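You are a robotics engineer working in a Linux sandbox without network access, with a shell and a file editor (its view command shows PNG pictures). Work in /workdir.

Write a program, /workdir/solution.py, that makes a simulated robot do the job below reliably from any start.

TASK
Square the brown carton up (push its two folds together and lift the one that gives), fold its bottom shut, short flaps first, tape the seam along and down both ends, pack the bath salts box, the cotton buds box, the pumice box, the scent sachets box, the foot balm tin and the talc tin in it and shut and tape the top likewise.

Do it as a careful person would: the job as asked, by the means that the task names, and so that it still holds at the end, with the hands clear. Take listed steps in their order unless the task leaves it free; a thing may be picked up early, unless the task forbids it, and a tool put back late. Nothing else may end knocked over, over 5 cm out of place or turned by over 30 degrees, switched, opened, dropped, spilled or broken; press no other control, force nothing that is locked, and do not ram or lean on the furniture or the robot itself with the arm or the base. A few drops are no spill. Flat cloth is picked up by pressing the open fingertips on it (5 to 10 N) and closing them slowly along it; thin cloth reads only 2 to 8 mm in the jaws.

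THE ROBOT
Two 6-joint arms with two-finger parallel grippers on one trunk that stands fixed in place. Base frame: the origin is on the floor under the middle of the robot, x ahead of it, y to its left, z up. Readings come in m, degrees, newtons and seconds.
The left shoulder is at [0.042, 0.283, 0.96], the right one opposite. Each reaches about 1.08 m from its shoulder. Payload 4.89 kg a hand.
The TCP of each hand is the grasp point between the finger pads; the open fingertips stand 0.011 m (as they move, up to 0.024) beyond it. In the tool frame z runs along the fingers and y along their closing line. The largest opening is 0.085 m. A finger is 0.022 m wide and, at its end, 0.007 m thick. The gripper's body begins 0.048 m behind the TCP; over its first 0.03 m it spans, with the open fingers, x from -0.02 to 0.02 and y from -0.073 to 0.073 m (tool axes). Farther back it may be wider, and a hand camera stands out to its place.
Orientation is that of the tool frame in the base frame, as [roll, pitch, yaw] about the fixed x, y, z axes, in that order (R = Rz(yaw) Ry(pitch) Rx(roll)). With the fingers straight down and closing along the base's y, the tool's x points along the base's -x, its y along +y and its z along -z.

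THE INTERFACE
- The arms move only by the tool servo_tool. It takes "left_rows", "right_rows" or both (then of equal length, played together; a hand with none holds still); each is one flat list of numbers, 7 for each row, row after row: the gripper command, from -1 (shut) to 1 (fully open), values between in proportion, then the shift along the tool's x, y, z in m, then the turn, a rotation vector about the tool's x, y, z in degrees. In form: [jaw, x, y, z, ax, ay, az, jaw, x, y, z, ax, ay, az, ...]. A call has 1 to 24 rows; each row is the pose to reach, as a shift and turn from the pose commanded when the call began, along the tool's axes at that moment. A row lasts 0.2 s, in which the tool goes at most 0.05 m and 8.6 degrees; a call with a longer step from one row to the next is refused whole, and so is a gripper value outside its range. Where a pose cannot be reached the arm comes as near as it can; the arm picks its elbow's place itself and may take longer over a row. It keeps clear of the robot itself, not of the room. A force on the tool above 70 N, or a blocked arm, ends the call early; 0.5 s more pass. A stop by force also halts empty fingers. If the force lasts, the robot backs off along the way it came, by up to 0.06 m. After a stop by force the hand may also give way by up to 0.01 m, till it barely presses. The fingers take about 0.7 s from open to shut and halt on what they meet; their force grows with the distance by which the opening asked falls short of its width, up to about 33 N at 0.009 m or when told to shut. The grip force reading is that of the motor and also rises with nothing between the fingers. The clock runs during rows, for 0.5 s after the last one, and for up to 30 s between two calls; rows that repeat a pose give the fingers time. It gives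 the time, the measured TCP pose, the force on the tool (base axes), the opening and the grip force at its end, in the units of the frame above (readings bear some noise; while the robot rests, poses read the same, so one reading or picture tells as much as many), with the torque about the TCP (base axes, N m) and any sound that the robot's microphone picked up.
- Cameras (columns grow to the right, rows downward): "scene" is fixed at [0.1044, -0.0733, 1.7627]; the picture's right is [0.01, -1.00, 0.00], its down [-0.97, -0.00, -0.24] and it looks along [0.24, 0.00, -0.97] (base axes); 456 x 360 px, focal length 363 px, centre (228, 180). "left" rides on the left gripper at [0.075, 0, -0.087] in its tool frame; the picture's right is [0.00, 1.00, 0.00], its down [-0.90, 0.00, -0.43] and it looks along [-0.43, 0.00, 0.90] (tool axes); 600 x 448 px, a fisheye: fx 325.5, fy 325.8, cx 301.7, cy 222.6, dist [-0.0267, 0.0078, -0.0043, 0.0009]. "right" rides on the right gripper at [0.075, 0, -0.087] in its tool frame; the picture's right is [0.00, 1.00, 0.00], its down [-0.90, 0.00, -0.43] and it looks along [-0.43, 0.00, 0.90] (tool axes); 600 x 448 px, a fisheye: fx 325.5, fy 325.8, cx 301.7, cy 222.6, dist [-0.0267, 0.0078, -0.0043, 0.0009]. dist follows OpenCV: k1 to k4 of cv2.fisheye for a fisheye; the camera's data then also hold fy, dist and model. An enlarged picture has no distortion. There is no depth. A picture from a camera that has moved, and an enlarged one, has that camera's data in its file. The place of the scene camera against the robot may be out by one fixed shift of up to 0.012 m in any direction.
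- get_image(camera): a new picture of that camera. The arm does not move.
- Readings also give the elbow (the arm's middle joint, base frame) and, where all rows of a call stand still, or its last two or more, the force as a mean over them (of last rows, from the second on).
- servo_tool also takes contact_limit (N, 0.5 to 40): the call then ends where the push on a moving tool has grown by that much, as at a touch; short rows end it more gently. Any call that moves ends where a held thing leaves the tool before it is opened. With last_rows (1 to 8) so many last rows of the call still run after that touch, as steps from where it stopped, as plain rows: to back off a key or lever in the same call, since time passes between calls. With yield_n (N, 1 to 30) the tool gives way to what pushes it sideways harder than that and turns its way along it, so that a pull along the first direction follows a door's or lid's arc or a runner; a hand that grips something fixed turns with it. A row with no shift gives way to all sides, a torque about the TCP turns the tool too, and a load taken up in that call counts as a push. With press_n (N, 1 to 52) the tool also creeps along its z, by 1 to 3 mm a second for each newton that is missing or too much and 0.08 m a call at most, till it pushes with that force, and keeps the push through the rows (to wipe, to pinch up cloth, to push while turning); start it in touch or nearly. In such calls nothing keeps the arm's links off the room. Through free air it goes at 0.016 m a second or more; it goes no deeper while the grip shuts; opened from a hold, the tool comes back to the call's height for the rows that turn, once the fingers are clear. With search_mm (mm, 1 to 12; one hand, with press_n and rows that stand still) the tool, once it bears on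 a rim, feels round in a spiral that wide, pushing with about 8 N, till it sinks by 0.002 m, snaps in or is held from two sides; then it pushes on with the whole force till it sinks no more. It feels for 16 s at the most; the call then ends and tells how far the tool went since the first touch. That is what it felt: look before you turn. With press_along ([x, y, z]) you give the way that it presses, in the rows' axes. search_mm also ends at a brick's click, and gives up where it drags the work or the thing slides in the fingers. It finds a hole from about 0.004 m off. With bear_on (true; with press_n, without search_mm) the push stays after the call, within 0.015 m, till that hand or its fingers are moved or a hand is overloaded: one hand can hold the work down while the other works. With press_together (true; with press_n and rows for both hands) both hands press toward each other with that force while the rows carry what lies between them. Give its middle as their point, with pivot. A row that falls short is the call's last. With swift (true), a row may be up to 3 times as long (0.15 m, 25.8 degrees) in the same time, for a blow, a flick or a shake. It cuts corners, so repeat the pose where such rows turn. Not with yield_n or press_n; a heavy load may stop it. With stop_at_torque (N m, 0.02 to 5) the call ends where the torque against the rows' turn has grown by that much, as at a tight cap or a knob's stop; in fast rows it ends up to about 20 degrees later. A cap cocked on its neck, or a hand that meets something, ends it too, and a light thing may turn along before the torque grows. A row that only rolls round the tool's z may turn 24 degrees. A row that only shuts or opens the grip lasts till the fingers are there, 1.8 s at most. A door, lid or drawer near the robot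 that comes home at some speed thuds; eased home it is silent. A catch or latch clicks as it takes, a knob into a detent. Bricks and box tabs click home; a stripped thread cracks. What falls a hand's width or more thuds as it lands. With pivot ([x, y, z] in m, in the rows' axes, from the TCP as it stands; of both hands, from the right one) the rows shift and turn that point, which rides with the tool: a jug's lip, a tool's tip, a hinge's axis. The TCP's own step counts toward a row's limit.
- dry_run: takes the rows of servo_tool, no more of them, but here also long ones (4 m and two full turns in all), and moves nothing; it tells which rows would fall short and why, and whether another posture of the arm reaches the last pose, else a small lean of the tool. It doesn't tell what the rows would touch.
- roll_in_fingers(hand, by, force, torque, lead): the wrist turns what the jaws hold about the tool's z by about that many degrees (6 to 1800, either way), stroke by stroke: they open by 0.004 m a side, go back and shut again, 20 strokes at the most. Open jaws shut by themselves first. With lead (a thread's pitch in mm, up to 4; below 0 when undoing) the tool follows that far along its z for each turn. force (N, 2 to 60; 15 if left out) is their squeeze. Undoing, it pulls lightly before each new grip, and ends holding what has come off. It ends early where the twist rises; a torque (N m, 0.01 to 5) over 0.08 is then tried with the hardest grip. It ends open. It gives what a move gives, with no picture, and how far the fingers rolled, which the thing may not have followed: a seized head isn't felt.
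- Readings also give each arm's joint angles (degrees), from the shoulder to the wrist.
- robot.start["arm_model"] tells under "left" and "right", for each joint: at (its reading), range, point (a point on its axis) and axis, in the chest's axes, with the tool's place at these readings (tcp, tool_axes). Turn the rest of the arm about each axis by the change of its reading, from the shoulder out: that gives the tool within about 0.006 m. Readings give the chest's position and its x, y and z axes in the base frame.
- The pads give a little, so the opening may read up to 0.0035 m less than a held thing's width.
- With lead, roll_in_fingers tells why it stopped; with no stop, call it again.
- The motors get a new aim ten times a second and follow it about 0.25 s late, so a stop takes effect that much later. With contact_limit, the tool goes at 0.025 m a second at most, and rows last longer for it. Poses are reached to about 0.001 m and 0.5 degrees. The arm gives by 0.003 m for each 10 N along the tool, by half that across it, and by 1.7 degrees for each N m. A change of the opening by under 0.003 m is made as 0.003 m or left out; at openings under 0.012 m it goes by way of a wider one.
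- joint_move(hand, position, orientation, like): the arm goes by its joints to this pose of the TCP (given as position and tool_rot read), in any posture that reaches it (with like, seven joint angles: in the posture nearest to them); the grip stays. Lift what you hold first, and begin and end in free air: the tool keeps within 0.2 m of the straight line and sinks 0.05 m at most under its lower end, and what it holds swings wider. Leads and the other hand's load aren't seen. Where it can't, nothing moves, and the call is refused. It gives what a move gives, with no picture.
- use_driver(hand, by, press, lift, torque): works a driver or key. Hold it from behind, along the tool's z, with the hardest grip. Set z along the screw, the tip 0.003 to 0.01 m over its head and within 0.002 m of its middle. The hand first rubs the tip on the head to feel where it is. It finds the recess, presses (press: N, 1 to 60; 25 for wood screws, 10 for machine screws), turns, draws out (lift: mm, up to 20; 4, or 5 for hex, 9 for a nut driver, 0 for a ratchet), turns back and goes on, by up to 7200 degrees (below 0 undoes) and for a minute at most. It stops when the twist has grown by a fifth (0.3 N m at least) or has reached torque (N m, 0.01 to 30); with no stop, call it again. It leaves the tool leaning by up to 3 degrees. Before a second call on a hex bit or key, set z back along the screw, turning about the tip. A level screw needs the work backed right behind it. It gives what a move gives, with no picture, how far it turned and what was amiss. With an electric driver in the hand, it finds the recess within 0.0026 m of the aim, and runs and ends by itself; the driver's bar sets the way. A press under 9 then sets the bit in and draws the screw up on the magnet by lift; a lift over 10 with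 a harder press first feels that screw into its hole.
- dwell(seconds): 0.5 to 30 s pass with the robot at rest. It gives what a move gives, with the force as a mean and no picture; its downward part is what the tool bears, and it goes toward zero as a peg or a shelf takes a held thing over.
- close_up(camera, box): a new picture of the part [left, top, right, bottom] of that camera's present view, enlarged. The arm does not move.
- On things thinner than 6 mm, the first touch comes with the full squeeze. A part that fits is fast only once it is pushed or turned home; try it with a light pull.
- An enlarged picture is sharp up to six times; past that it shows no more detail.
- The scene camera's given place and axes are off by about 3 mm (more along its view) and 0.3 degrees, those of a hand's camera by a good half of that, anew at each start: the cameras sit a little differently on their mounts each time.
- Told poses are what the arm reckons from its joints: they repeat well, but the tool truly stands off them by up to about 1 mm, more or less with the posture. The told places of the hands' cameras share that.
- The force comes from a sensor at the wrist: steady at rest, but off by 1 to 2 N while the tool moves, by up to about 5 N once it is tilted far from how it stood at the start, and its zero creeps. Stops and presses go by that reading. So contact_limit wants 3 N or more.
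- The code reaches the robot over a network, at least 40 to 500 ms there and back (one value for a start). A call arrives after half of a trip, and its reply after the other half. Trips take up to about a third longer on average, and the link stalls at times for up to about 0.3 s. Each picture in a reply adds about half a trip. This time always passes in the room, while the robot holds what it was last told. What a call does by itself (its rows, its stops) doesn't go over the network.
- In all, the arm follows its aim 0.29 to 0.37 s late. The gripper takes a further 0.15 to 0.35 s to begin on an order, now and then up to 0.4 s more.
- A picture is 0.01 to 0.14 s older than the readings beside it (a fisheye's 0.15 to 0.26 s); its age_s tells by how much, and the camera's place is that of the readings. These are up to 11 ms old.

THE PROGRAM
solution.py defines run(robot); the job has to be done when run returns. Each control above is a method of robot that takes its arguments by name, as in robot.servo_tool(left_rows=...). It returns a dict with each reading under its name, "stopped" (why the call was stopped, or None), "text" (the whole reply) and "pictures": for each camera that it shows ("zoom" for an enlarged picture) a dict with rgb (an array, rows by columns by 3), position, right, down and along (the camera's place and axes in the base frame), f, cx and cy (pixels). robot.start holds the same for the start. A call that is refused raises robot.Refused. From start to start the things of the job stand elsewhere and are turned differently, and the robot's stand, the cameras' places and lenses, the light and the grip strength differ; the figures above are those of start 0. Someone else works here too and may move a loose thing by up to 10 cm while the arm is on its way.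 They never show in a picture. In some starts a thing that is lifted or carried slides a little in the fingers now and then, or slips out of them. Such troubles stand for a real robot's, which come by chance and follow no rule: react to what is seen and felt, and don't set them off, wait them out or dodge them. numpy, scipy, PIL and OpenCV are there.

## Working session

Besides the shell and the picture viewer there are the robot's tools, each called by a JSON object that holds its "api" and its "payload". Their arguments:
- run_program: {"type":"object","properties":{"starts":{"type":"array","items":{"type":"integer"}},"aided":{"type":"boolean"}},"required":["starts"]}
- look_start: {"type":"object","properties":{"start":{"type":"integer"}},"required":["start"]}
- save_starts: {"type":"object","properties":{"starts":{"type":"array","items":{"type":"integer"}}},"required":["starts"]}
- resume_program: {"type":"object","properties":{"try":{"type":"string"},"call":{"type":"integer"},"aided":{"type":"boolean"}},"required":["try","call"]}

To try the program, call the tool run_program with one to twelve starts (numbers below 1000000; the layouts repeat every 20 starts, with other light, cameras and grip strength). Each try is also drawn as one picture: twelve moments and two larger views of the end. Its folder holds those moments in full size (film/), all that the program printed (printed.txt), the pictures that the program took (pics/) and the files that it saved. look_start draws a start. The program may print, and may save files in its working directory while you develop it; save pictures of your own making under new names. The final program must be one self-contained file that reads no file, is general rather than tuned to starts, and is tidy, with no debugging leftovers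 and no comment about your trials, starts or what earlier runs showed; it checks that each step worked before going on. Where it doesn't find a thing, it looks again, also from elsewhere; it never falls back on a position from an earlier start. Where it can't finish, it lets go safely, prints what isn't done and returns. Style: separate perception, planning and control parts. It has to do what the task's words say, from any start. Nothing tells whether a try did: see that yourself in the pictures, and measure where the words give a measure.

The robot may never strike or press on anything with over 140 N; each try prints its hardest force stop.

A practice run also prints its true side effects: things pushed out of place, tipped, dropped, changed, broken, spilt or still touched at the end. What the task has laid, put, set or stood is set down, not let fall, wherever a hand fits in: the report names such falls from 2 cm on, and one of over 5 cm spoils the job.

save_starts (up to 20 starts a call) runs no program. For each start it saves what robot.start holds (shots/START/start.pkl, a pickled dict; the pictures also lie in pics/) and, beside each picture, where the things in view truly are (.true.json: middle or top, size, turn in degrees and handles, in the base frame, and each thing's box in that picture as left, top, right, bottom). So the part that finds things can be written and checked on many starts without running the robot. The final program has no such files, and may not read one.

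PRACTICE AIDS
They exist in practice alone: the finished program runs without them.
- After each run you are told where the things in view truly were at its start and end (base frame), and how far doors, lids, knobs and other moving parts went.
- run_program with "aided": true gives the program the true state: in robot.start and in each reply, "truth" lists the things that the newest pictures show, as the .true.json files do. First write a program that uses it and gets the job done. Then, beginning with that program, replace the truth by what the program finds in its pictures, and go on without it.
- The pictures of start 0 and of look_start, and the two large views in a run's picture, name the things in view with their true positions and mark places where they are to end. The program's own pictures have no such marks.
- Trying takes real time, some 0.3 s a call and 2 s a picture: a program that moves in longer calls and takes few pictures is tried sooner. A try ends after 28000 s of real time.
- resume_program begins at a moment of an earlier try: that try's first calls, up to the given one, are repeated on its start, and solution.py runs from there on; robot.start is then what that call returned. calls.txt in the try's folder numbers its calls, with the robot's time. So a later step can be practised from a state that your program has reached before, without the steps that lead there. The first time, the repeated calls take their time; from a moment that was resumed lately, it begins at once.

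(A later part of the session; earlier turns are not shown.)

```bash
cd /workdir && cut -c1-220 runs/054_start67/log.txt | tail -70; echo; tail -50 runs/054_start54/log.txt | cut -c1-260
```

```text
0 0 === STEP 0
1 1 survey/survey l z1120 e0.3 F[ 0.1  0.1 -0.2] T[-0.1  0.3  0. ] o85.0 g0 r z1120 e0.1 F[-0.1 -0.2 -1.1] T[ 0.4 -0.1 -0.2] o85.0 g0
11 22 search sup 0.75 merit 5.70 up 1.00 flat carton [798.  99.] 44.9 (0.4s)
11 22 search sup 0.77 merit 3.21 up 1.00 tape gun [1045.4  327.5] -47.5 (2.4s)
11 22 search sup 0.79 merit 1.14 up 1.00 bath salts box [ 609.5 -261.7] 144.5 (0.4s)
11 22 search sup 0.80 merit 1.33 up 1.00 cotton buds box [ 720.7 -167.3] 16.9 (0.4s)
11 22 search sup 0.87 merit 0.97 up 1.00 pumice box [ 554.9 -166.3] 44.3 (0.4s)
11 22 search sup 0.96 merit 1.27 up 1.00 scent sachets box [ 620.7 -104.5] 43.7 (0.4s)
11 22 search sup 0.89 merit 1.07 up 1.00 foot balm tin [ 452.1 -105.8] -3.7 (0.3s)
11 22 search sup 0.96 merit 0.81 up 1.00 talc tin [514.1 -26.2] -0.5 (0.3s)
11 22 === STEP 1
14 31 near sup 0.90 flat carton [797.9 100.6] 44.9
14 31 search sup 0.88 merit 5.35 up 1.00 flat carton [797.8 100.7] 44.9 (0.2s)
18 45 square/drag l z786 e0.4 F[ 0.1 -0.2  0.4] T[ 0.1 -0.4 -0.1] o51.2 g0
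19 47   MSG stopped in row 5 (left hand): the force on the tool changed by as much as was asked; the commanded pose now lies on the row's line, as far along as the tool got
19 47 square/drag l z782 e0.0 F[0.1 0.3 1.1] T[-0.4  0.2  0.3] o51.2 g0
20 50 square/drag bear z782 F[-1.1 -1.1  6.8] T[-0.6  1.   0.4]
21 52 square/drag l z781 e1.6 F[ 2.  -2.1  5. ] T[0.3 0.1 0. ] o51.7 g1
22 54 square/drag/back_off l z818 e3.4 F[ 0.1  0.3 -0.5] T[-0.5 -0.1 -0.2] o56.4 g0
27 66 near sup 0.84 flat carton [779.6 117.6] 45.2
27 66 search sup 0.85 merit 4.07 up 1.00 flat carton [779.7 117.6] 45.2 (0.2s)
29 75   MSG stopped in row 10 (right hand): the force on the tool changed by as much as was asked; the commanded pose now lies on the row's line, as far along as the tool got
29 75 square l z795 e0.0 F[ 0.   0.1 -0.5] T[-0.3 -0.1  0.2] o51.2 g0 r z799 e0.0 F[ 0.3 -0.1  0.8] T[ 0.2  0.  -0.1] o51.2 g0
29 75 SETBACK <run_path>.Setback: the flat carton has moved ['square']
32 78 near sup 0.87 flat carton [779.2 114.9] 44.8
32 78 search sup 0.88 merit 4.21 up 1.00 flat carton [779.1 114.8] 44.8 (0.2s)
32 78 search sup 0.77 merit 0.58 up 1.00 scent sachets box [595.1 -27.6] 44.7 (0.2s)
34 85   MSG stopped in row 9 (right hand): the force on the tool changed by as much as was asked; the commanded pose now lies on the row's line, as far along as the tool got
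34 85 square l z797 e0.0 F[ 0.   0.2 -0.9] T[-0.4 -0.1  0. ] o51.2 g0 r z799 e0.0 F[0.2 0.1 1.3] T[-0.4  0.3  0. ] o51.2 g0
34 85 SETBACK <run_path>.Setback: the flat carton has moved ['square']
37 88 near sup 0.89 flat carton [779.4 115.1] 44.9
37 88 search sup 0.89 merit 4.32 up 1.00 flat carton [779.3 115. ] 44.9 (0.2s)
37 88 search sup 0.66 merit 0.45 up 1.00 scent sachets box [595.3 -27.9] 44.7 (0.2s)
39 95   MSG stopped in row 9 (right hand): the force on the tool changed by as much as was asked; the commanded pose now lies on the row's line, as far along as the tool got
39 95 square l z798 e0.0 F[ 0.5 -0.1 -0.3] T[0.  0.7 0. ] o51.2 g0 r z799 e0.0 F[-1.  -0.4  1.4] T[ 0.4 -0.8  0.1] o51.2 g0
39 95 SETBACK <run_path>.Setback: the flat carton has moved ['square']
42 98 near sup 0.85 flat carton [779.4 114.7] 45.0
42 98 search sup 0.85 merit 4.05 up 1.00 flat carton [779.4 114.7] 45.0 (0.2s)
42 98 search sup 0.67 merit 0.46 up 1.00 scent sachets box [595.5 -27.8] 44.3 (0.2s)
44 105   MSG stopped in row 9 (right hand): the force on the tool changed by as much as was asked; the commanded pose now lies on the row's line, as far along as the tool got
44 105 square l z799 e0.0 F[-0.2  0.2 -0.7] T[-0.3 -0.4  0. ] o51.2 g0 r z799 e0.0 F[ 0.1 -0.1  0.9] T[0.1 0.  0.1] o51.2 g0
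44 105 SETBACK <run_path>.Setback: the flat carton has moved ['square']
44 105 === STEP 2

168 458   MSG right hand out of reach, approached as far as the arm can: row 1 (row 1: the arm would meet the robot's body; short by 0.025 m and 7.0 degrees)
168 458   joints [ -12.7   37.6   86.6   80.3   27.6  -24.4   54.1   30.3   95.8   -0.9 -151.7  127. ]
168 458   route OFF crossing [] [-0.  -0.1  0.2  0.3 -0.1 -0.1 -0.  -2.7 -1.2 -5.6  5.  -3.2]
169 459   MSG right hand out of reach, approached as far as the arm can: row 1 (row 1: the arm would meet the robot's body; short by 0.024 m and 7.0 degrees)
169 459   joints [ -12.8   37.8   86.4   79.7   27.6  -24.4   54.1   30.3   95.8   -0.9 -151.7  127. ]
169 459   route OFF crossing [] [-0.1  0.1  0.  -0.3 -0.1 -0.1 -0.  -2.7 -1.2 -5.6  5.  -3.2]
170 460   MSG right hand out of reach, approached as far as the arm can: row 1 (row 1: the arm would meet the robot's body; short by 0.024 m and 7.0 degrees)
170 460   joints [ -12.6   37.5   86.7   81.1   27.9  -23.4   54.1   30.3   95.8   -0.9 -151.7  127. ]
170 460   route OFF crossing [] [ 0.1 -0.2  0.3  1.1  0.2  0.9 -0.  -2.7 -1.2 -5.6  5.  -3.2]
170 460 SETBACK <run_path>.Setback: the arms do not follow their route ['<lambda>', 'turn', 'carry', 'approach', 'travel']
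173 462 find_carton sup 0.85 merit 4.06 [582.4  85. ] yaw -135.1 skew 0.0 roll -180 [0 0] [90 90] moved [-0.4  0.2] |   (0.1s)
173 462 plan_carry 34 [543.7  58.7] -115 roll -90 [[-30, 38, 1, 1], [-45, 38, 1, 1]] (5.3s)
173 462 plan_carry 36 [642.7  72.9] -125 roll -270 [[60, 48, -1, 1], [75, 28, 1, -1]] (3.4s)
174 475   MSG right hand out of reach, approached as far as the arm can: row 7 (row 7: the arm would meet the robot's body; short by 0.02 m and 5.0 degrees)
174 475   joints [ -13.3   35.3   85.4   78.5   30.8  -25.6   53.8   28.2   94.2   -6.5 -147.6  125.2]
174 475   route OFF crossing [] [ -0.5  -2.2  -1.3  -1.8   3.1  -1.5  -0.3  -4.7  -3.  -11.6   8.9  -4.6]
175 476   MSG right hand out of reach, approached as far as the arm can: row 1 (row 1: the arm would meet the robot's body; short by 0.009 m and 2.0 degrees)
175 476   joints [ -13.    36.7   86.4   80.    28.7  -24.4   53.9   30.1   96.1   -0.3 -151.6  126.9]
175 476   route OFF crossing [] [-0.2 -0.8 -0.3 -0.3  1.  -0.3 -0.2 -2.8 -1.1 -5.4  4.9 -2.9]
176 477   MSG right hand out of reach, approached as far as the arm can: row 1 (row 1: the arm would meet the robot's body; short by 0.023 m and 6.0 degrees)
176 477   joints [ -12.7   37.4   86.9   80.6   27.7  -24.    53.9   30.1   96.1   -0.4 -151.6  126.9]
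176 477   route OFF crossing [] [ 0.1 -0.1  0.2  0.3  0.   0.1 -0.2 -2.8 -1.1 -5.5  4.9 -2.9]
177 478   MSG right hand out of reach, approached as far as the arm can: row 1 (row 1: the arm would meet the robot's body; short by 0.024 m and 6.0 degrees)
177 478   joints [ -12.8   37.5   86.7   80.5   27.7  -23.9   53.9   30.1   96.1   -0.4 -151.6  126.9]
177 478   route OFF crossing [] [-0.   0.  -0.   0.2  0.   0.2 -0.2 -2.8 -1.1 -5.5  4.9 -2.9]
178 480   MSG right hand out of reach, approached as far as the arm can: row 1 (row 1: the arm would meet the robot's body; short by 0.024 m and 6.0 degrees)
178 480   joints [ -12.8   37.6   86.6   79.9   27.4  -24.8   53.9   30.1   96.1   -0.4 -151.6  126.9]
178 480   route OFF crossing [] [-0.   0.1 -0.1 -0.4 -0.3 -0.7 -0.2 -2.8 -1.1 -5.5  4.9 -2.9]
178 480 SETBACK <run_path>.Setback: the arms do not follow their route ['<lambda>', 'turn', 'carry', 'approach', 'travel']
181 482 find_carton sup 0.87 merit 4.12 [582.7  85.1] yaw -135.2 skew 0.0 roll -180 [0 0] [90 90] moved [0.3 0.1] |   (0.1s)
181 482 plan_carry 34 [543.7  58.7] -115 roll -90 [[-30, 38, 1, 1], [-45, 38, 1, 1]] (5.2s)
181 482 plan_carry 36 [642.7  72.9] -125 roll -270 [[60, 48, -1, 1], [75, 28, 1, -1]] (3.1s)
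182 495   MSG right hand out of reach, approached as far as the arm can: row 7 (row 7: the arm would meet the robot's body; short by 0.02 m and 5.0 degrees)
182 495   joints [ -13.3   35.4   85.2   78.3   30.8  -25.4   53.9   28.    94.7   -5.7 -147.4  124.8]
182 495   route OFF crossing [] [ -0.6  -2.2  -1.4  -1.9   3.1  -1.2  -0.2  -4.9  -2.4 -10.7   9.1  -5.1]
183 496   MSG right hand out of reach, approached as far as the arm can: row 2 (row 2: the arm would meet the robot's body; short by 0.023 m and 6.0 degrees)
183 496   joints [ -12.8   37.5   86.7   80.2   27.6  -24.4   54.    30.4   95.7   -1.  -151.7  127.6]
183 496   route OFF crossing [] [-0.1 -0.1  0.1 -0.  -0.1 -0.2 -0.1 -2.5 -1.4 -6.   4.8 -2.3]
184 497   MSG right hand out of reach, approached as far as the arm can: row 1 (row 1: the arm would meet the robot's body; short by 0.024 m and 6.0 degrees)
184 497   joints [ -12.8   37.6   86.7   80.4   27.6  -24.3   54.    30.4   95.7   -1.  -151.7  127.6]
184 497   route OFF crossing [] [-0.1  0.   0.1  0.2 -0.1 -0.1 -0.1 -2.5 -1.4 -6.   4.8 -2.3]
185 498   MSG right hand out of reach, approached as far as the arm can: row 1 (row 1: the arm would meet the robot's body; short by 0.024 m and 6.0 degrees)
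185 498   joints [ -12.7   37.5   86.5   80.3   27.9  -23.5   54.    30.4   95.7   -1.  -151.7  127.6]
185 498   route OFF crossing [] [ 0.  -0.1 -0.1  0.1  0.2  0.7 -0.1 -2.5 -1.4 -6.   4.8 -2.3]
186 499   MSG right hand out of reach, approached as far as the arm can: row 1 (row 1: the arm would meet the robot's body; short by 0.024 m and 6.0 degrees)
186 499   joints [ -12.9   37.5   86.7   80.2   27.6  -24.4   54.    30.3   95.7   -1.  -151.7  127.6]
186 499   route OFF crossing [] [-0.2 -0.1  0.1 -0.  -0.1 -0.2 -0.1 -2.6 -1.4 -6.   4.8 -2.3]
186 499 SETBACK <run_path>.Setback: the arms do not follow their route ['<lambda>', 'turn', 'carry', 'approach', 'travel']
186 499 === STEP 8
189 514   route ok crossing ['right'] [ 0.2  0.3 -0.2  0.2  0.1 -0.1  0.4  0.2 -0.3 -0.1  0.2  0.5]
```

```bash
cd /workdir && cat src/s1_geom.py src/s2_things.py src/s3_see.py
```

```text
"""Square up a flat carton, shut and tape its bottom, pack six goods, shut and tape its top.

Parts: geometry, the things, perception, planning (arm model, hand poses, choices) and control.
Lengths are in metres, angles in degrees, forces in newtons. A pose is a 4 x 4 matrix.
"""
import re
from collections import namedtuple
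from contextlib import suppress
from copy import copy
from functools import lru_cache
from itertools import groupby, product

import cv2
import numpy as np
from scipy.spatial.transform import Rotation

# ======================================================================================
# Geometry
# ======================================================================================

X, Y, Z = np.eye(3)
HANDS = ("left", "right")
OTHER = dict(zip(HANDS, HANDS[::-1]))


def unit(v):
    return v / np.linalg.norm(v, axis=-1, keepdims=True)


def sin(degrees):
    return np.sin(np.radians(degrees))


def cos(degrees):
    return np.cos(np.radians(degrees))


def pose(position=(0, 0, 0), axes=np.eye(3)):
    result = np.zeros(np.shape(axes)[:-2] + (4, 4))
    result[..., :3, :3], result[..., :3, 3], result[..., 3, 3] = axes, position, 1
    return result


def turned(axis, degrees):
    return pose(axes=Rotation.from_rotvec(np.radians(degrees) * axis).as_matrix())


def placed(x, y, z, yaw):
    return pose((x, y, z)) @ turned(Z, yaw)


def yaw_of(frame):
    return np.degrees(np.arctan2(frame[1, 0], frame[0, 0]))


def apply(frame, points):
    return np.asarray(points) @ np.swapaxes(frame[..., :3, :3], -1, -2) + frame[..., None, :3, 3]


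def difference(start, end):
    """Shift and rotation vector that lead from one pose to another, in the axes of the first."""
    step = np.linalg.inv(start) @ end
    return step[..., :3, 3], Rotation.from_matrix(step[..., :3, :3]).as_rotvec(degrees=True)


def blend(start, end, share):
    shift, spin = difference(start, end)
    return start @ pose(shift * share, Rotation.from_rotvec(spin * share, degrees=True).as_matrix())


def apart(first, second):
    """Distance and angle between two poses."""
    return tuple(np.linalg.norm(part, axis=-1) for part in difference(first, second))


def outline(faces, count=10):
    """Points along the edges of some four-sided faces."""
    shares = np.linspace(0.02, 0.98, count)[:, None]
    return faces[:, :, None] * (1 - shares) + np.roll(faces, -1, 1)[:, :, None] * shares


def surface(faces):
    """Points all over some faces, as balls of no size."""
    edges = outline(faces, 7)
    points = np.linspace(edges[:, 0], edges[:, 2, ::-1], 5).reshape(-1, 3)
    return np.insert(points, 3, 0, -1)


def stages(*marks):
    """Rows that run evenly through marks, each given as (number of rows to get there, values...)."""
    rows = [np.array(marks[0][1:], float)]
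    for count, *values in marks[1:]:
        rows += list(np.linspace(rows[-1], values, count + 1)[1:])
    return rows


# ======================================================================================
# The things
# ======================================================================================

Box = namedtuple("Box", "frame half")
Colour = namedtuple("Colour", "hue depth glossy strict", defaults=(True, 1.5))    # depth: the saturation that counts in full
BROWN, RED, DARK = Colour(36, 0.19, False, 1.0), Colour(0, 0.3, False, 2.0), Colour(None, 0, False)

# The packing board. Its frame has x away from the robot.
TABLE_Z, BOARD_Z = 0.740, 0.748
BOARD_HALF = np.array([0.17, 0.43])

# The carton, measured between its creases. Flat, its frame has the fold that gives at +x.
HALF_LENGTH, HALF_WIDTH, HALF_HEIGHT = 0.11, 0.075, 0.051
FLAP, CARD = 0.076, 0.003
SHORT_DROP = 0.004      # the short flaps hinge this much nearer to the middle than the long ones
SPRING_BACK = 0.57      # a crease keeps this share of its greatest bend
FLAT_HALF = np.array([HALF_LENGTH + HALF_WIDTH, HALF_HEIGHT + FLAP])

# The tape gun lies on its side. Its frame has x from the handle to the head and z up.
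GUN_LEVEL = 0.029       # of that frame over the board
GUN_GRIP = np.array([-0.042, -0.0165, 0.0])
GUN_ROLL = np.array([0.036, 0.011, 0.0])
GUN_HUB = GUN_ROLL + 0.026 * Z                 # the red top of the roll
GUN_RIM = np.array([0.036, 0.0645, -0.025])     # the roll's lower edge, on the side away from the roller
GUN_ROLLER, ROLLER_RADIUS = np.array([0.1412, -0.0497, 0.0]), 0.012
HANDLE, HANDLE_HALF = np.array([-0.0895, GUN_GRIP[1], 0.0]), np.array([0.063, 0.0105, 0.017])
HANDLE_WIDTH = 0.022    # as the jaws read it

# The goods, in the order of packing. Their frames lie in the middle of their bases, with x along
# their lengths. A hand fits into the carton only along its centre line, so they go there in three stacks.
Good = namedtuple("Good", "size round colour stack")
GOODS = {
    "bath salts box": Good(np.array([0.078, 0.050, 0.036]), False, Colour(277, 0.11), 0),
    "cotton buds box": Good(np.array([0.072, 0.046, 0.032]), False, Colour(176, 0.14), 1),
    "pumice box": Good(np.array([0.070, 0.044, 0.028]), False, Colour(33, 0.22), 0),
    "scent sachets box": Good(np.array([0.064, 0.048, 0.030]), False, Colour(352, 0.09), 1),
    "foot balm tin": Good(np.array([0.050, 0.050, 0.030]), True, Colour(118, 0.15), 2),
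    "talc tin": Good(np.array([0.044, 0.044, 0.038]), True, Colour(213, 0.15), 2),
}
LID = 0.009     # of a tin, only this much is coloured


class Carton(namedtuple("Carton", "x y yaw skew roll top bottom")):
    """The opened carton: its place, how far it is out of square, and how it is rolled about the seam.

    roll is 0 when upright; top and bottom tell how far the short and the long flaps are folded in.
    """

    def height(self):
        """Height of its middle over the board."""
        if self.roll % 180:
            return CARD + HALF_WIDTH * cos(self.skew)
        under = self.top if self.roll % 360 else self.bottom
        return HALF_HEIGHT + max(CARD, FLAP * cos(under[1]) - 0.001)

    def frame(self):
        """An upright frame at its middle, with x along the seam toward the right hand's end."""
        return placed(self.x, self.y, BOARD_Z + self.height(), self.yaw)

    def mouth(self):
        """The same frame, raised to the creases of the upper long flaps."""
        return self.frame() @ pose(HALF_HEIGHT * Z)

    @classmethod
    def lying(cls, flat, roll, skew):
        """The carton on its side, opened from the frame in which it lay flat."""
        x, y, _ = apply(flat, [HALF_WIDTH * (1 - sin(skew)) * X])[0]
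        return cls(x, y, yaw_of(flat) + 90 - roll, skew, roll, (0, 0), (0, 0))

    def flat(self):
        """The frame in which it would lie if it were pressed flat again."""
        return placed(self.x, self.y, BOARD_Z, self.yaw - 90 + self.roll) @ pose(HALF_WIDTH * (sin(self.skew) - 1) * X)

    def upper(self):
        return self.bottom if self.roll % 360 else self.top

    def folded(self, short, long):
        return self._replace(**{"bottom" if self.roll % 360 else "top": (short, long)})

    def faces(self):
        across = turned(Z, self.skew)[:3, 1]
        ends, sides = (HALF_LENGTH + 0.002) * X, (HALF_WIDTH + 0.002) * across
        faces = []
        for kind, middle, half, out in ((0, ends, sides, np.cross(across, Z)), (1, sides, ends, Y)):
            height = HALF_HEIGHT + 0.002 - (0 if kind else SHORT_DROP)
            for side in (1, -1):
                bottom, top = ([side * middle + up * height, side * middle + up * (height + FLAP * cos(flaps[kind]))
                                - side * out * FLAP * sin(flaps[kind])] for up, flaps in ((-Z, self.bottom), (Z, self.top)))
                faces += [(a - half, a + half, b + half, b - half) for a, b in (bottom, top, (bottom[0], top[0]))]
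        return apply(self.frame() @ turned(X, self.roll), faces)

    def box(self):
        return bounds(self.frame(), self.faces())


def bounds(frame, faces):
    """The least box along the axes of a frame that holds some faces."""
    points = apply(np.linalg.inv(frame), faces.reshape(-1, 3))
    return Box(frame @ pose((points.max(0) + points.min(0)) / 2), np.ptp(points, axis=0) / 2)


def prism(middle, half, height, sides=4):
    """The faces of an upright block, or with more sides of a drum, that stands on middle."""
    angles = (np.arange(sides) + 0.5) * 360 / sides
    ring = np.column_stack([cos(angles) * half[0], sin(angles) * half[1], 0 * angles]) / cos(180 / sides)
    following, up = np.roll(ring, 1, 0), height * Z
    return middle + np.concatenate([np.stack([ring, following, following + up, ring + up], 1),
                                    np.stack([ring, following, 0 * ring, 0 * ring], 1) + up])


# The rigid things: the faces by which each is seen, their colour, blocks that hold all of it, and the
# poses over the board in which it can come to rest, the proper one first.
Rigid = namedtuple("Rigid", "faces colour blocks rests")
FLAT, GUN = "flat carton", "tape gun"
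BOARD_FACES = prism(0 * Z, BOARD_HALF, 0.0)
FLAT_FACES = prism(0 * Z, FLAT_HALF, 3 * CARD)
HANDLE_FACES = prism(HANDLE - HANDLE_HALF[2] * Z, HANDLE_HALF, 2 * HANDLE_HALF[2])
GUN_RED_FACES = np.concatenate([HANDLE_FACES, prism(GUN_HUB, (0.037, 0.037), 0.0, 14)])
GUN_BLOCKS = [prism(np.array([x, y, -GUN_LEVEL]), half, 2 * GUN_LEVEL) for x, y, *half in
              ((-0.088, -0.0165, 0.066, 0.013), (0.033, 0.011, 0.057, 0.054), (0.122, -0.026, 0.032, 0.037))]
GUN_RESTS = [pose(height * Z) @ turned(Y, pitch) @ turned(X, roll)      # on its side; on the roll, handle up or down
             for height, pitch, roll in ((GUN_LEVEL, 0, 0), (0.087, 48.6, -90), (0.0485, -20.5, -90), (0.044, -25, -90))]


def rigid_good(good):
    def faces(depth):
        return prism((good.size[2] - depth) * Z, good.size / 2, depth, 14 if good.round else 4)

    rests = [pose(), pose(good.size[1] / 2 * Z) @ turned(X, 90), pose(good.size[0] / 2 * Z) @ turned(Y, 90)]
    return Rigid(faces(LID if good.round else good.size[2]), good.colour, [faces(good.size[2])], rests[:3 - good.round])


RIGID = {FLAT: Rigid(FLAT_FACES, BROWN, [FLAT_FACES], [pose()]), GUN: Rigid(GUN_RED_FACES, RED, GUN_BLOCKS, GUN_RESTS),
         **{name: rigid_good(good) for name, good in GOODS.items()}}


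def upright(frame):
    return frame[2, 2] > 0.9


def rigid_faces(name, frame):
    """Of a gun that stands on edge, only the handle shows from all sides."""
    return HANDLE_FACES if name == GUN and not upright(frame) else RIGID[name].faces


def rigid_boxes(name, frame):
    return [bounds(frame, apply(frame, block)) for block in RIGID[name].blocks]


# ======================================================================================
# Perception
# ======================================================================================

CHROMA = np.array([[1, 0], [-0.5, 0.866], [-0.5, -0.866]], np.float32)
COARSE, FINE = np.array([0.04, 0.025, 0.012]), np.array([0.012, 0.006, 0.004, 0.004])    # how far edges are sought, round by round
Found = namedtuple("Found", "thing support merit")    # support: the share of its outline that the pictures bear out
SURE, CERTAIN = 0.62, 0.78      # support from which a thing counts as found where it is sought, and where not


class View:
    """A picture with its camera. What the arms hide in it reads as NaN."""

    def __init__(self, picture, balls=np.zeros((0, 4)), board=None):
        self.origin = np.array(picture["position"], float)
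        self.axes = Rotation.from_matrix(np.column_stack([picture[axis] for axis in ("right", "down", "along")])).as_matrix()
        self.focal = np.array([picture["f"], picture.get("fy", picture["f"])])
        self.centre = np.array([picture["cx"], picture["cy"]]) - 0.5
        self.warp = picture["dist"] if picture.get("model") == "fisheye" else None
        self.rgb = cv2.GaussianBlur(np.float32(picture["rgb"]), (0, 0), 0.7)
        self.tint, self.grey, self.cache = np.zeros(2, np.float32), 130.0, {}
        hidden = np.uint8(self.rgb.max(-1) < 12) | self.cover(self.rims(balls))
        self.rgb[cv2.dilate(hidden, np.ones((5, 5), np.uint8)) > 0] = np.nan
        if board is not None:
            self.balance(board)

    def project(self, points):
        local = (points - self.origin) @ self.axes
        if self.warp is None:
            return self.centre + self.focal * local[..., :2] / np.maximum(local[..., 2:], 0.01)
        aside = np.linalg.norm(local[..., :2], axis=-1, keepdims=True) + 1e-9
        angle = np.minimum(np.arctan2(aside, local[..., 2:]), 1.9)
        angle = angle * (1 + sum(k * angle ** (2 * power + 2) for power, k in enumerate(self.warp)))
        return self.centre + self.focal * angle * local[..., :2] / aside

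    def rims(self, balls):
        """The outlines of those balls that lie before the camera, as rings of directions."""
        away = balls[:, :3] - self.origin
        distance = np.linalg.norm(away, axis=-1)
        before = (distance > balls[:, 3] + 0.01) & (away @ self.axes[:, 2] > 0.1 * distance)
        ahead, spread = unit(away[before])[:, None], (balls[:, 3] / distance)[before, None, None]
        first, angles = unit(np.cross(ahead, (0.3, 0.9, 0.1))), np.arange(0, 360, 30)[:, None]
        ring = first * cos(angles) + np.cross(ahead, first) * sin(angles)
        return self.origin + ahead * np.sqrt(1 - spread ** 2) + ring * spread

    def cover(self, polygons):
        mask = np.zeros(self.rgb.shape[:2], np.uint8)
        for polygon in np.int32(np.clip(self.project(polygons), -3000, 3000) * 16):
            cv2.fillPoly(mask, [polygon], 1, shift=4)
        return mask

    def without(self, faces):
        """A copy that leaves out the parts of the picture that show some known faces."""
        view = copy(self)
        hidden = cv2.dilate(self.cover(outline(faces).reshape(len(faces), -1, 3)), np.ones((7, 7), np.uint8))
        view.rgb, view.cache = np.where(hidden[..., None], np.float32(np.nan), self.rgb), {}
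        return view

    def balance(self, board):
        """Take the grey board as the measure of the light's colour and strength."""
        colours = self.colours(apply(board, grid(BOARD_HALF - 0.01, 0.015))).reshape(-1, 3)
        colours = colours[np.linalg.norm(np.nan_to_num(chroma(colours), nan=1), axis=-1) < 0.08]
        if len(colours) > 30:
            self.tint, self.grey = np.median(chroma(colours), 0), np.median(colours)
            self.cache.clear()

    def colours(self, points):
        return sample(self.rgb, self.project(points))

    def likeness(self, colour):
        """An image of how much each pixel is of a colour, from 0 to 1; gloss may turn it white."""
        if colour not in self.cache:
            if colour.hue is None:
                value = 1.6 - self.rgb.mean(-1) / 140
            else:
                along, off = np.moveaxis((chroma(self.rgb) - self.tint) @ np.float32(turned(Z, colour.hue)[:2, :2]), -1, 0)
                value = (along - np.abs(off) * colour.strict) / colour.depth
            if colour.glossy:
                value = np.maximum(value, 0) + np.clip((self.rgb.min(-1) - self.grey - 25) / max(215 - self.grey, 40), 0, 1)
            self.cache[colour] = np.float32(np.clip(value, 0, 1))
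        return self.cache[colour]

    def edges(self, points, colour, reach):
        """Seek the thing's edge across the outline of a model, given as points round each face.

        Gives which points were used, their normals in metres for each pixel, and the gaps (NaN: no edge).
        """
        pixels = self.project(points)
        normals = unit(np.gradient(pixels, axis=2)[..., ::-1] * (1, -1) + 1e-9).reshape(-1, 2)
        pixels, mask = pixels.reshape(-1, 2), np.float32(self.cover(points.reshape(len(points), -1, 3)))
        sides = sample(mask, pixels - 2.5 * normals) - sample(mask, pixels + 2.5 * normals)
        image = self.likeness(colour)
        used = np.flatnonzero((np.abs(np.nan_to_num(sides)) > 0.9) & np.isfinite(sample(image, pixels)))
        if not len(used):
            return used, np.zeros((0, 2)), np.zeros(0)
        normals = normals[used] * np.sign(sides[used])[:, None]
        scale = np.linalg.norm(points.reshape(-1, 3)[used] - self.origin, axis=-1)[:, None] / self.focal[0]
        shares = np.linspace(-1, 1, 41)
        places = pixels[used, None] + (shares * reach / scale)[..., None] * normals[:, None]
        width = (np.maximum(1.5, reach / scale / 20) * normals)[:, None]
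        drops = np.max([np.nan_to_num(sample(each, places - width) - sample(each, places + width))
                        for each in (image, self.likeness(colour._replace(glossy=False)))], 0)
        best = np.argmax(drops * (1 - 0.4 * np.abs(shares)), -1)
        strong = drops[np.arange(len(used)), best] > 0.2
        return used, normals * scale, np.where(strong, shares[best] * reach, np.nan)


def chroma(rgb):
    return rgb @ CHROMA / (rgb.sum(-1, keepdims=True) + 12)


def sample(image, pixels):
    places = np.float32(pixels).reshape(-1, pixels.shape[-2], 2)
    values = cv2.remap(image, places, None, cv2.INTER_LINEAR, borderValue=(np.nan,) * 3)
    return values.reshape(pixels.shape[:-1] + image.shape[2:])


def grid(half, step):
    """Points on a level rectangle round the origin."""
    xs, ys = np.meshgrid(np.arange(-half[0], half[0] + 1e-6, step), np.arange(-half[1], half[1] + 1e-6, step), indexing="ij")
    return np.stack([xs, ys, 0 * xs], -1)


def fit(views, faces_at, values, colour, reaches):
    """Move a model onto the edges in some pictures. Its values are x, y and any number of angles."""
    values = np.array(values, float)
    steps = np.diag([0.001, 0.001] + [0.5] * (len(values) - 2))
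    for reach in reaches:
        points = outline(faces_at(values))
        nudged = np.array([outline(faces_at(values + step)).reshape(-1, 3) for step in steps])
        lengths = np.linalg.norm(np.gradient(points, axis=2), axis=-1).ravel()
        parts = []
        for view in views:
            used, normals, gaps = view.edges(points, colour, reach)
            motion = view.project(nudged[:, used]) - view.project(points.reshape(-1, 3)[used])
            parts.append(np.column_stack([lengths[used], gaps, (motion * normals).sum(-1).T]))
        parts = np.concatenate(parts)
        in_view, parts = parts[:, 0].sum(), parts[np.isfinite(parts[:, 1])]
        weights, gaps, slopes = parts[:, 0], parts[:, 1], parts[:, 2:]
        change, left = np.zeros(len(values)), 0 * gaps
        for _ in range(4):
            weighted = slopes * (weights / (1 + (4 * left / reach) ** 2))[:, None]
            change = np.linalg.solve(weighted.T @ slopes + 2e-9 * np.eye(len(values)), weighted.T @ gaps)
            left = gaps - slopes @ change
        values += change @ steps
    met = weights[np.abs(left) < 0.0018 + 0.3 * reach].sum()
    return Found(values, met / (in_view + 0.03), met - (in_view - met) / 2)


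def best_fit(views, faces_at, starts, colour):
    """Fit roughly from each of the starts, then finely from the best of them."""
    if len(starts) > 1:
        reaches = np.minimum(COARSE, np.linalg.norm(np.ptp(faces_at(starts[0]), axis=(0, 1))) / 6)
        rough = sorted((fit(views, faces_at, start, colour, reaches) for start in starts), key=lambda found: -found.merit)
        starts = [found.thing for found in rough[:4]]
    return max((fit(views, faces_at, start, colour, FINE) for start in starts), key=lambda found: found.merit)


def find_rigid(views, faces, colour, frames):
    """Find a rigid thing, beginning at some likely frames in which it rests alike."""
    rest = np.linalg.inv(placed(*frames[0][:2, 3], 0, yaw_of(frames[0]))) @ frames[0]

    def frame_at(values):
        return placed(values[0], values[1], 0, values[2]) @ rest

    starts = [(*frame[:2, 3], yaw_of(frame @ np.linalg.inv(rest))) for frame in frames]
    found = best_fit(views, lambda values: apply(frame_at(values), faces), starts, colour)
    return found._replace(thing=frame_at(found.thing))


def densest(views, colour, area, half, size, count=1):
    """The places in a level area where the pictures show most of a colour over a patch of some size."""
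    points = apply(area, grid(half, size / 12))
    seen = np.array([sample(view.likeness(colour._replace(glossy=False)), view.project(points)) for view in views])
    steepness = np.isfinite(seen) * np.array([unit(view.origin - points)[..., 2] ** 4 for view in views])
    share = np.nansum(seen * steepness, 0) / (steepness.sum(0) + 0.1)
    share, places = cv2.blur(np.float32(share), (12, 12), borderType=cv2.BORDER_CONSTANT), []
    for _ in range(count):
        places.append(points[np.unravel_index(np.argmax(share), share.shape)])
        share[np.linalg.norm(points - places[-1], axis=-1) < size / 2] = 0
    return places


def around(frame, alongs=(0,), acrosses=(0,), yaws=(0,)):
    return [frame @ placed(x, y, 0, yaw) for x, y, yaw in product(alongs, acrosses, yaws)]


def search_flat(views, area, half):
    """The flat carton in a level area, not yet knowing which fold gives."""
    place, = densest(views, BROWN, area, half, 0.22)
    return find_rigid(views, FLAT_FACES, BROWN, around(pose(place), (-0.04, 0.04), (-0.04, 0.04), range(0, 180, 30)))


def giving_fold_ahead(views, flat):
    """Turn the flat carton's frame so that the slots between the upper flaps lie at its +x."""
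    def darkness(x):
        points = [[(x + shift, side * y, 3 * CARD) for y in np.linspace(0.062, 0.118, 12)]
                  for shift in np.linspace(-0.012, 0.012, 25) for side in (1, -1)]
        lines = np.array([np.nan_to_num(view.colours(apply(flat, points)).mean(-1), nan=np.inf) for view in views])
        lines = np.median(lines, -1).reshape(len(views), -1, 2)
        usual = np.median(lines, 1)
        return np.sum(1 - lines.min(1)[np.isfinite(usual)] / usual[np.isfinite(usual)])

    slot = HALF_LENGTH - HALF_WIDTH
    return flat if darkness(slot) >= darkness(-slot) else flat @ turned(Z, 180)


def find_board(views, flat):
    """The dark board under the flat carton."""
    guess = flat @ turned(Z, 90 if flat[0, 1] > 0 else -90)
    return find_rigid(views, BOARD_FACES, DARK, around(guess, (-0.05, 0, 0.05), np.arange(-0.18, 0.19, 0.06), (-12, 0, 12)))


def search_resting(views, board, name, rest):
    """The gun or a good in one of its resting poses, on the board or on the table just beside it."""
    faces, colour = rigid_faces(name, rest), RIGID[name].colour
    if name == GUN:
        marks, yaws = [(HANDLE, 0.04, 3)] + [(GUN_ROLL + 0.026 * Z, 0.055, 1)] * int(upright(rest)), range(0, 360, 20)
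    else:
        marks = [(GOODS[name].size[2] * Z, GOODS[name].size[1], 4)]
        yaws = range(0, 180 if upright(rest) else 360, 180 if upright(rest) and GOODS[name].round else 30)
    frames = []
    for point, size, count in marks:
        mark = apply(rest, [point])[0]
        places = densest(views, colour, board @ pose((0.025, 0, mark[2])), BOARD_HALF + (0.09 if name == GUN else 0.04), size, count)
        frames += [placed(*place, yaw) @ pose(-mark) @ rest for place in places for yaw in yaws]
    found = find_rigid(views, faces, colour, frames)
    if (np.abs(np.linalg.inv(board) @ found.thing)[:2, 3] < BOARD_HALF + 0.012).all():
        return found
    return find_rigid(views, faces, colour, [pose((TABLE_Z - BOARD_Z) * Z) @ found.thing])


def search(views, board, name, fallen=False):
    """A rigid thing, wherever it lies; with fallen, in any of its resting poses."""
    if name == FLAT:
        return search_flat(views, board, BOARD_HALF)
    found = search_resting(views, board, name, RIGID[name].rests[0])
    others = [search_resting(views, board, name, rest) for rest in RIGID[name].rests[1:] if fallen and found.support < CERTAIN]
    return max([found] + others, key=lambda each: each.merit * (1.15 if each is found else 1))


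class Gauge:
    """Tells from the left hand's pictures of its handle how the held gun has slid since the first of them."""

    PLACES = np.array([-0.045, -0.06, -0.075, -0.09])      # where the handle's width is read, from the grip
    TOP = GUN_GRIP + 0.013 * Z     # below the rounding of its edges

    def __init__(self, view, gun):
        self.gun = np.linalg.inv(pose(view.origin, view.axes)) @ gun
        self.first = self.readings(view, 0.025, 0.02)

    def colours(self, view, points):
        return np.moveaxis(view.colours(apply(pose(view.origin, view.axes) @ self.gun, self.TOP + points)), -1, 0)

    def border(self, view, start, across, steps, inside, weights=1.0):
        lines = start + steps[:, None] * across + np.linspace(-0.007, 0.007, 15)[:, None, None] * np.cross(Z, across)
        signal = inside(*self.colours(view, lines))
        drop = np.maximum(np.nan_to_num(signal[:, :-16] - signal[:, 16:]), 0).mean(0) * weights
        return np.average(steps[8:-8], weights=np.maximum(drop, 1e-3) ** 6)

    def readings(self, view, likely, spread):
        """Where the handle seems to end, and how near to the camera it seems at some places."""
        along, across = np.arange(0.008, 0.04, 0.00005), np.arange(0.006, 0.016, 0.00005)
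        end = self.border(view, 0 * X, X, along, lambda r, g, b: 0.8 * np.log(b + 6) - np.log(g + 6),
                          1 / (1 + ((along[8:-8] - likely) / spread) ** 2))
        widths = [sum(self.border(view, x * X, side, across, lambda r, g, b: np.maximum(r - 1.15 * g, 0)) for side in (Y, -Y))
                  for x in self.PLACES]
        return np.append(end, np.log(widths) * (np.linalg.inv(self.gun)[2, 3] - 0.008))

    def slide(self, view):
        """The likeliest slide and turn of the gun between the pads."""
        red, green, _ = self.colours(view, np.arange(-0.02, -0.09, -0.001)[:, None] * X + np.outer((-0.005, 0, 0.005), Y)[:, None])
        gone = 0.001 * (red < 1.3 * green + 3).all(0).sum()
        if gone > 0.008:
            return pose((0.02 + gone) * X)
        change = self.readings(view, self.first[0], 0.007) - self.first
        effects = np.vstack([(1, 1.3, 0.03), np.column_stack([0 * self.PLACES, 1 + 0 * self.PLACES, self.PLACES]), np.eye(3)])
        spreads = np.array([0.001] + [0.002] * len(self.PLACES) + [0.0015, 0.0015, 0.08])
        along, rise, slope = np.linalg.lstsq(effects / spreads[:, None], np.append(change, (0, 0, 0)) / spreads, rcond=None)[0]
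        return pose(GUN_GRIP + (along, 0, rise)) @ turned(Y, -np.degrees(slope)) @ pose(-GUN_GRIP)


def tape_seen(views, carton):
    """The shares of the seam and of the upper parts of both end walls whose colour shows tape."""
    def shows(view, point, normal):
        line = apply(carton.mouth(), point + np.outer((-0.01, -0.006, 0.006, 0.01, -0.05, -0.045, 0.045, 0.05), Y))
        middle, sides = np.median(chroma(view.colours(line)).reshape(2, 4, 2), 1)
        return unit(view.origin - line[0]) @ carton.mouth()[:3, :3] @ normal > 0.25 and np.linalg.norm(middle - sides) > 0.03

    parts = [(np.linspace((-0.1, 0, CARD), (0.1, 0, CARD), 11), Z)]
    parts += [(end * (HALF_LENGTH + CARD) - np.outer(np.linspace(0.01, 0.04, 6), Z), end) for end in (X, -X)]
    return [np.mean([any(shows(view, point, normal) for view in views) for point in points]) for points, normal in parts]


def find_carton(views, carton, wide=False):
    """The opened carton near where it is thought to be; its skew is sought while no flap holds it."""
    count = 3 if any(carton.top + carton.bottom) else 4

    def carton_at(values):
        return Carton(*values, *carton[count:])

    shifts = product((-0.1, -0.05, 0, 0.05, 0.1), (-0.1, -0.05, 0, 0.05, 0.1), (-15, 15)) if wide else [(0, 0, 0)] * 2
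    starts = [np.add(carton[:count], (*shift, 0)[:count]) for shift in shifts]
    found = best_fit(views, lambda values: carton_at(values).faces(), starts, BROWN)
    return found._replace(thing=carton_at(found.thing))
```

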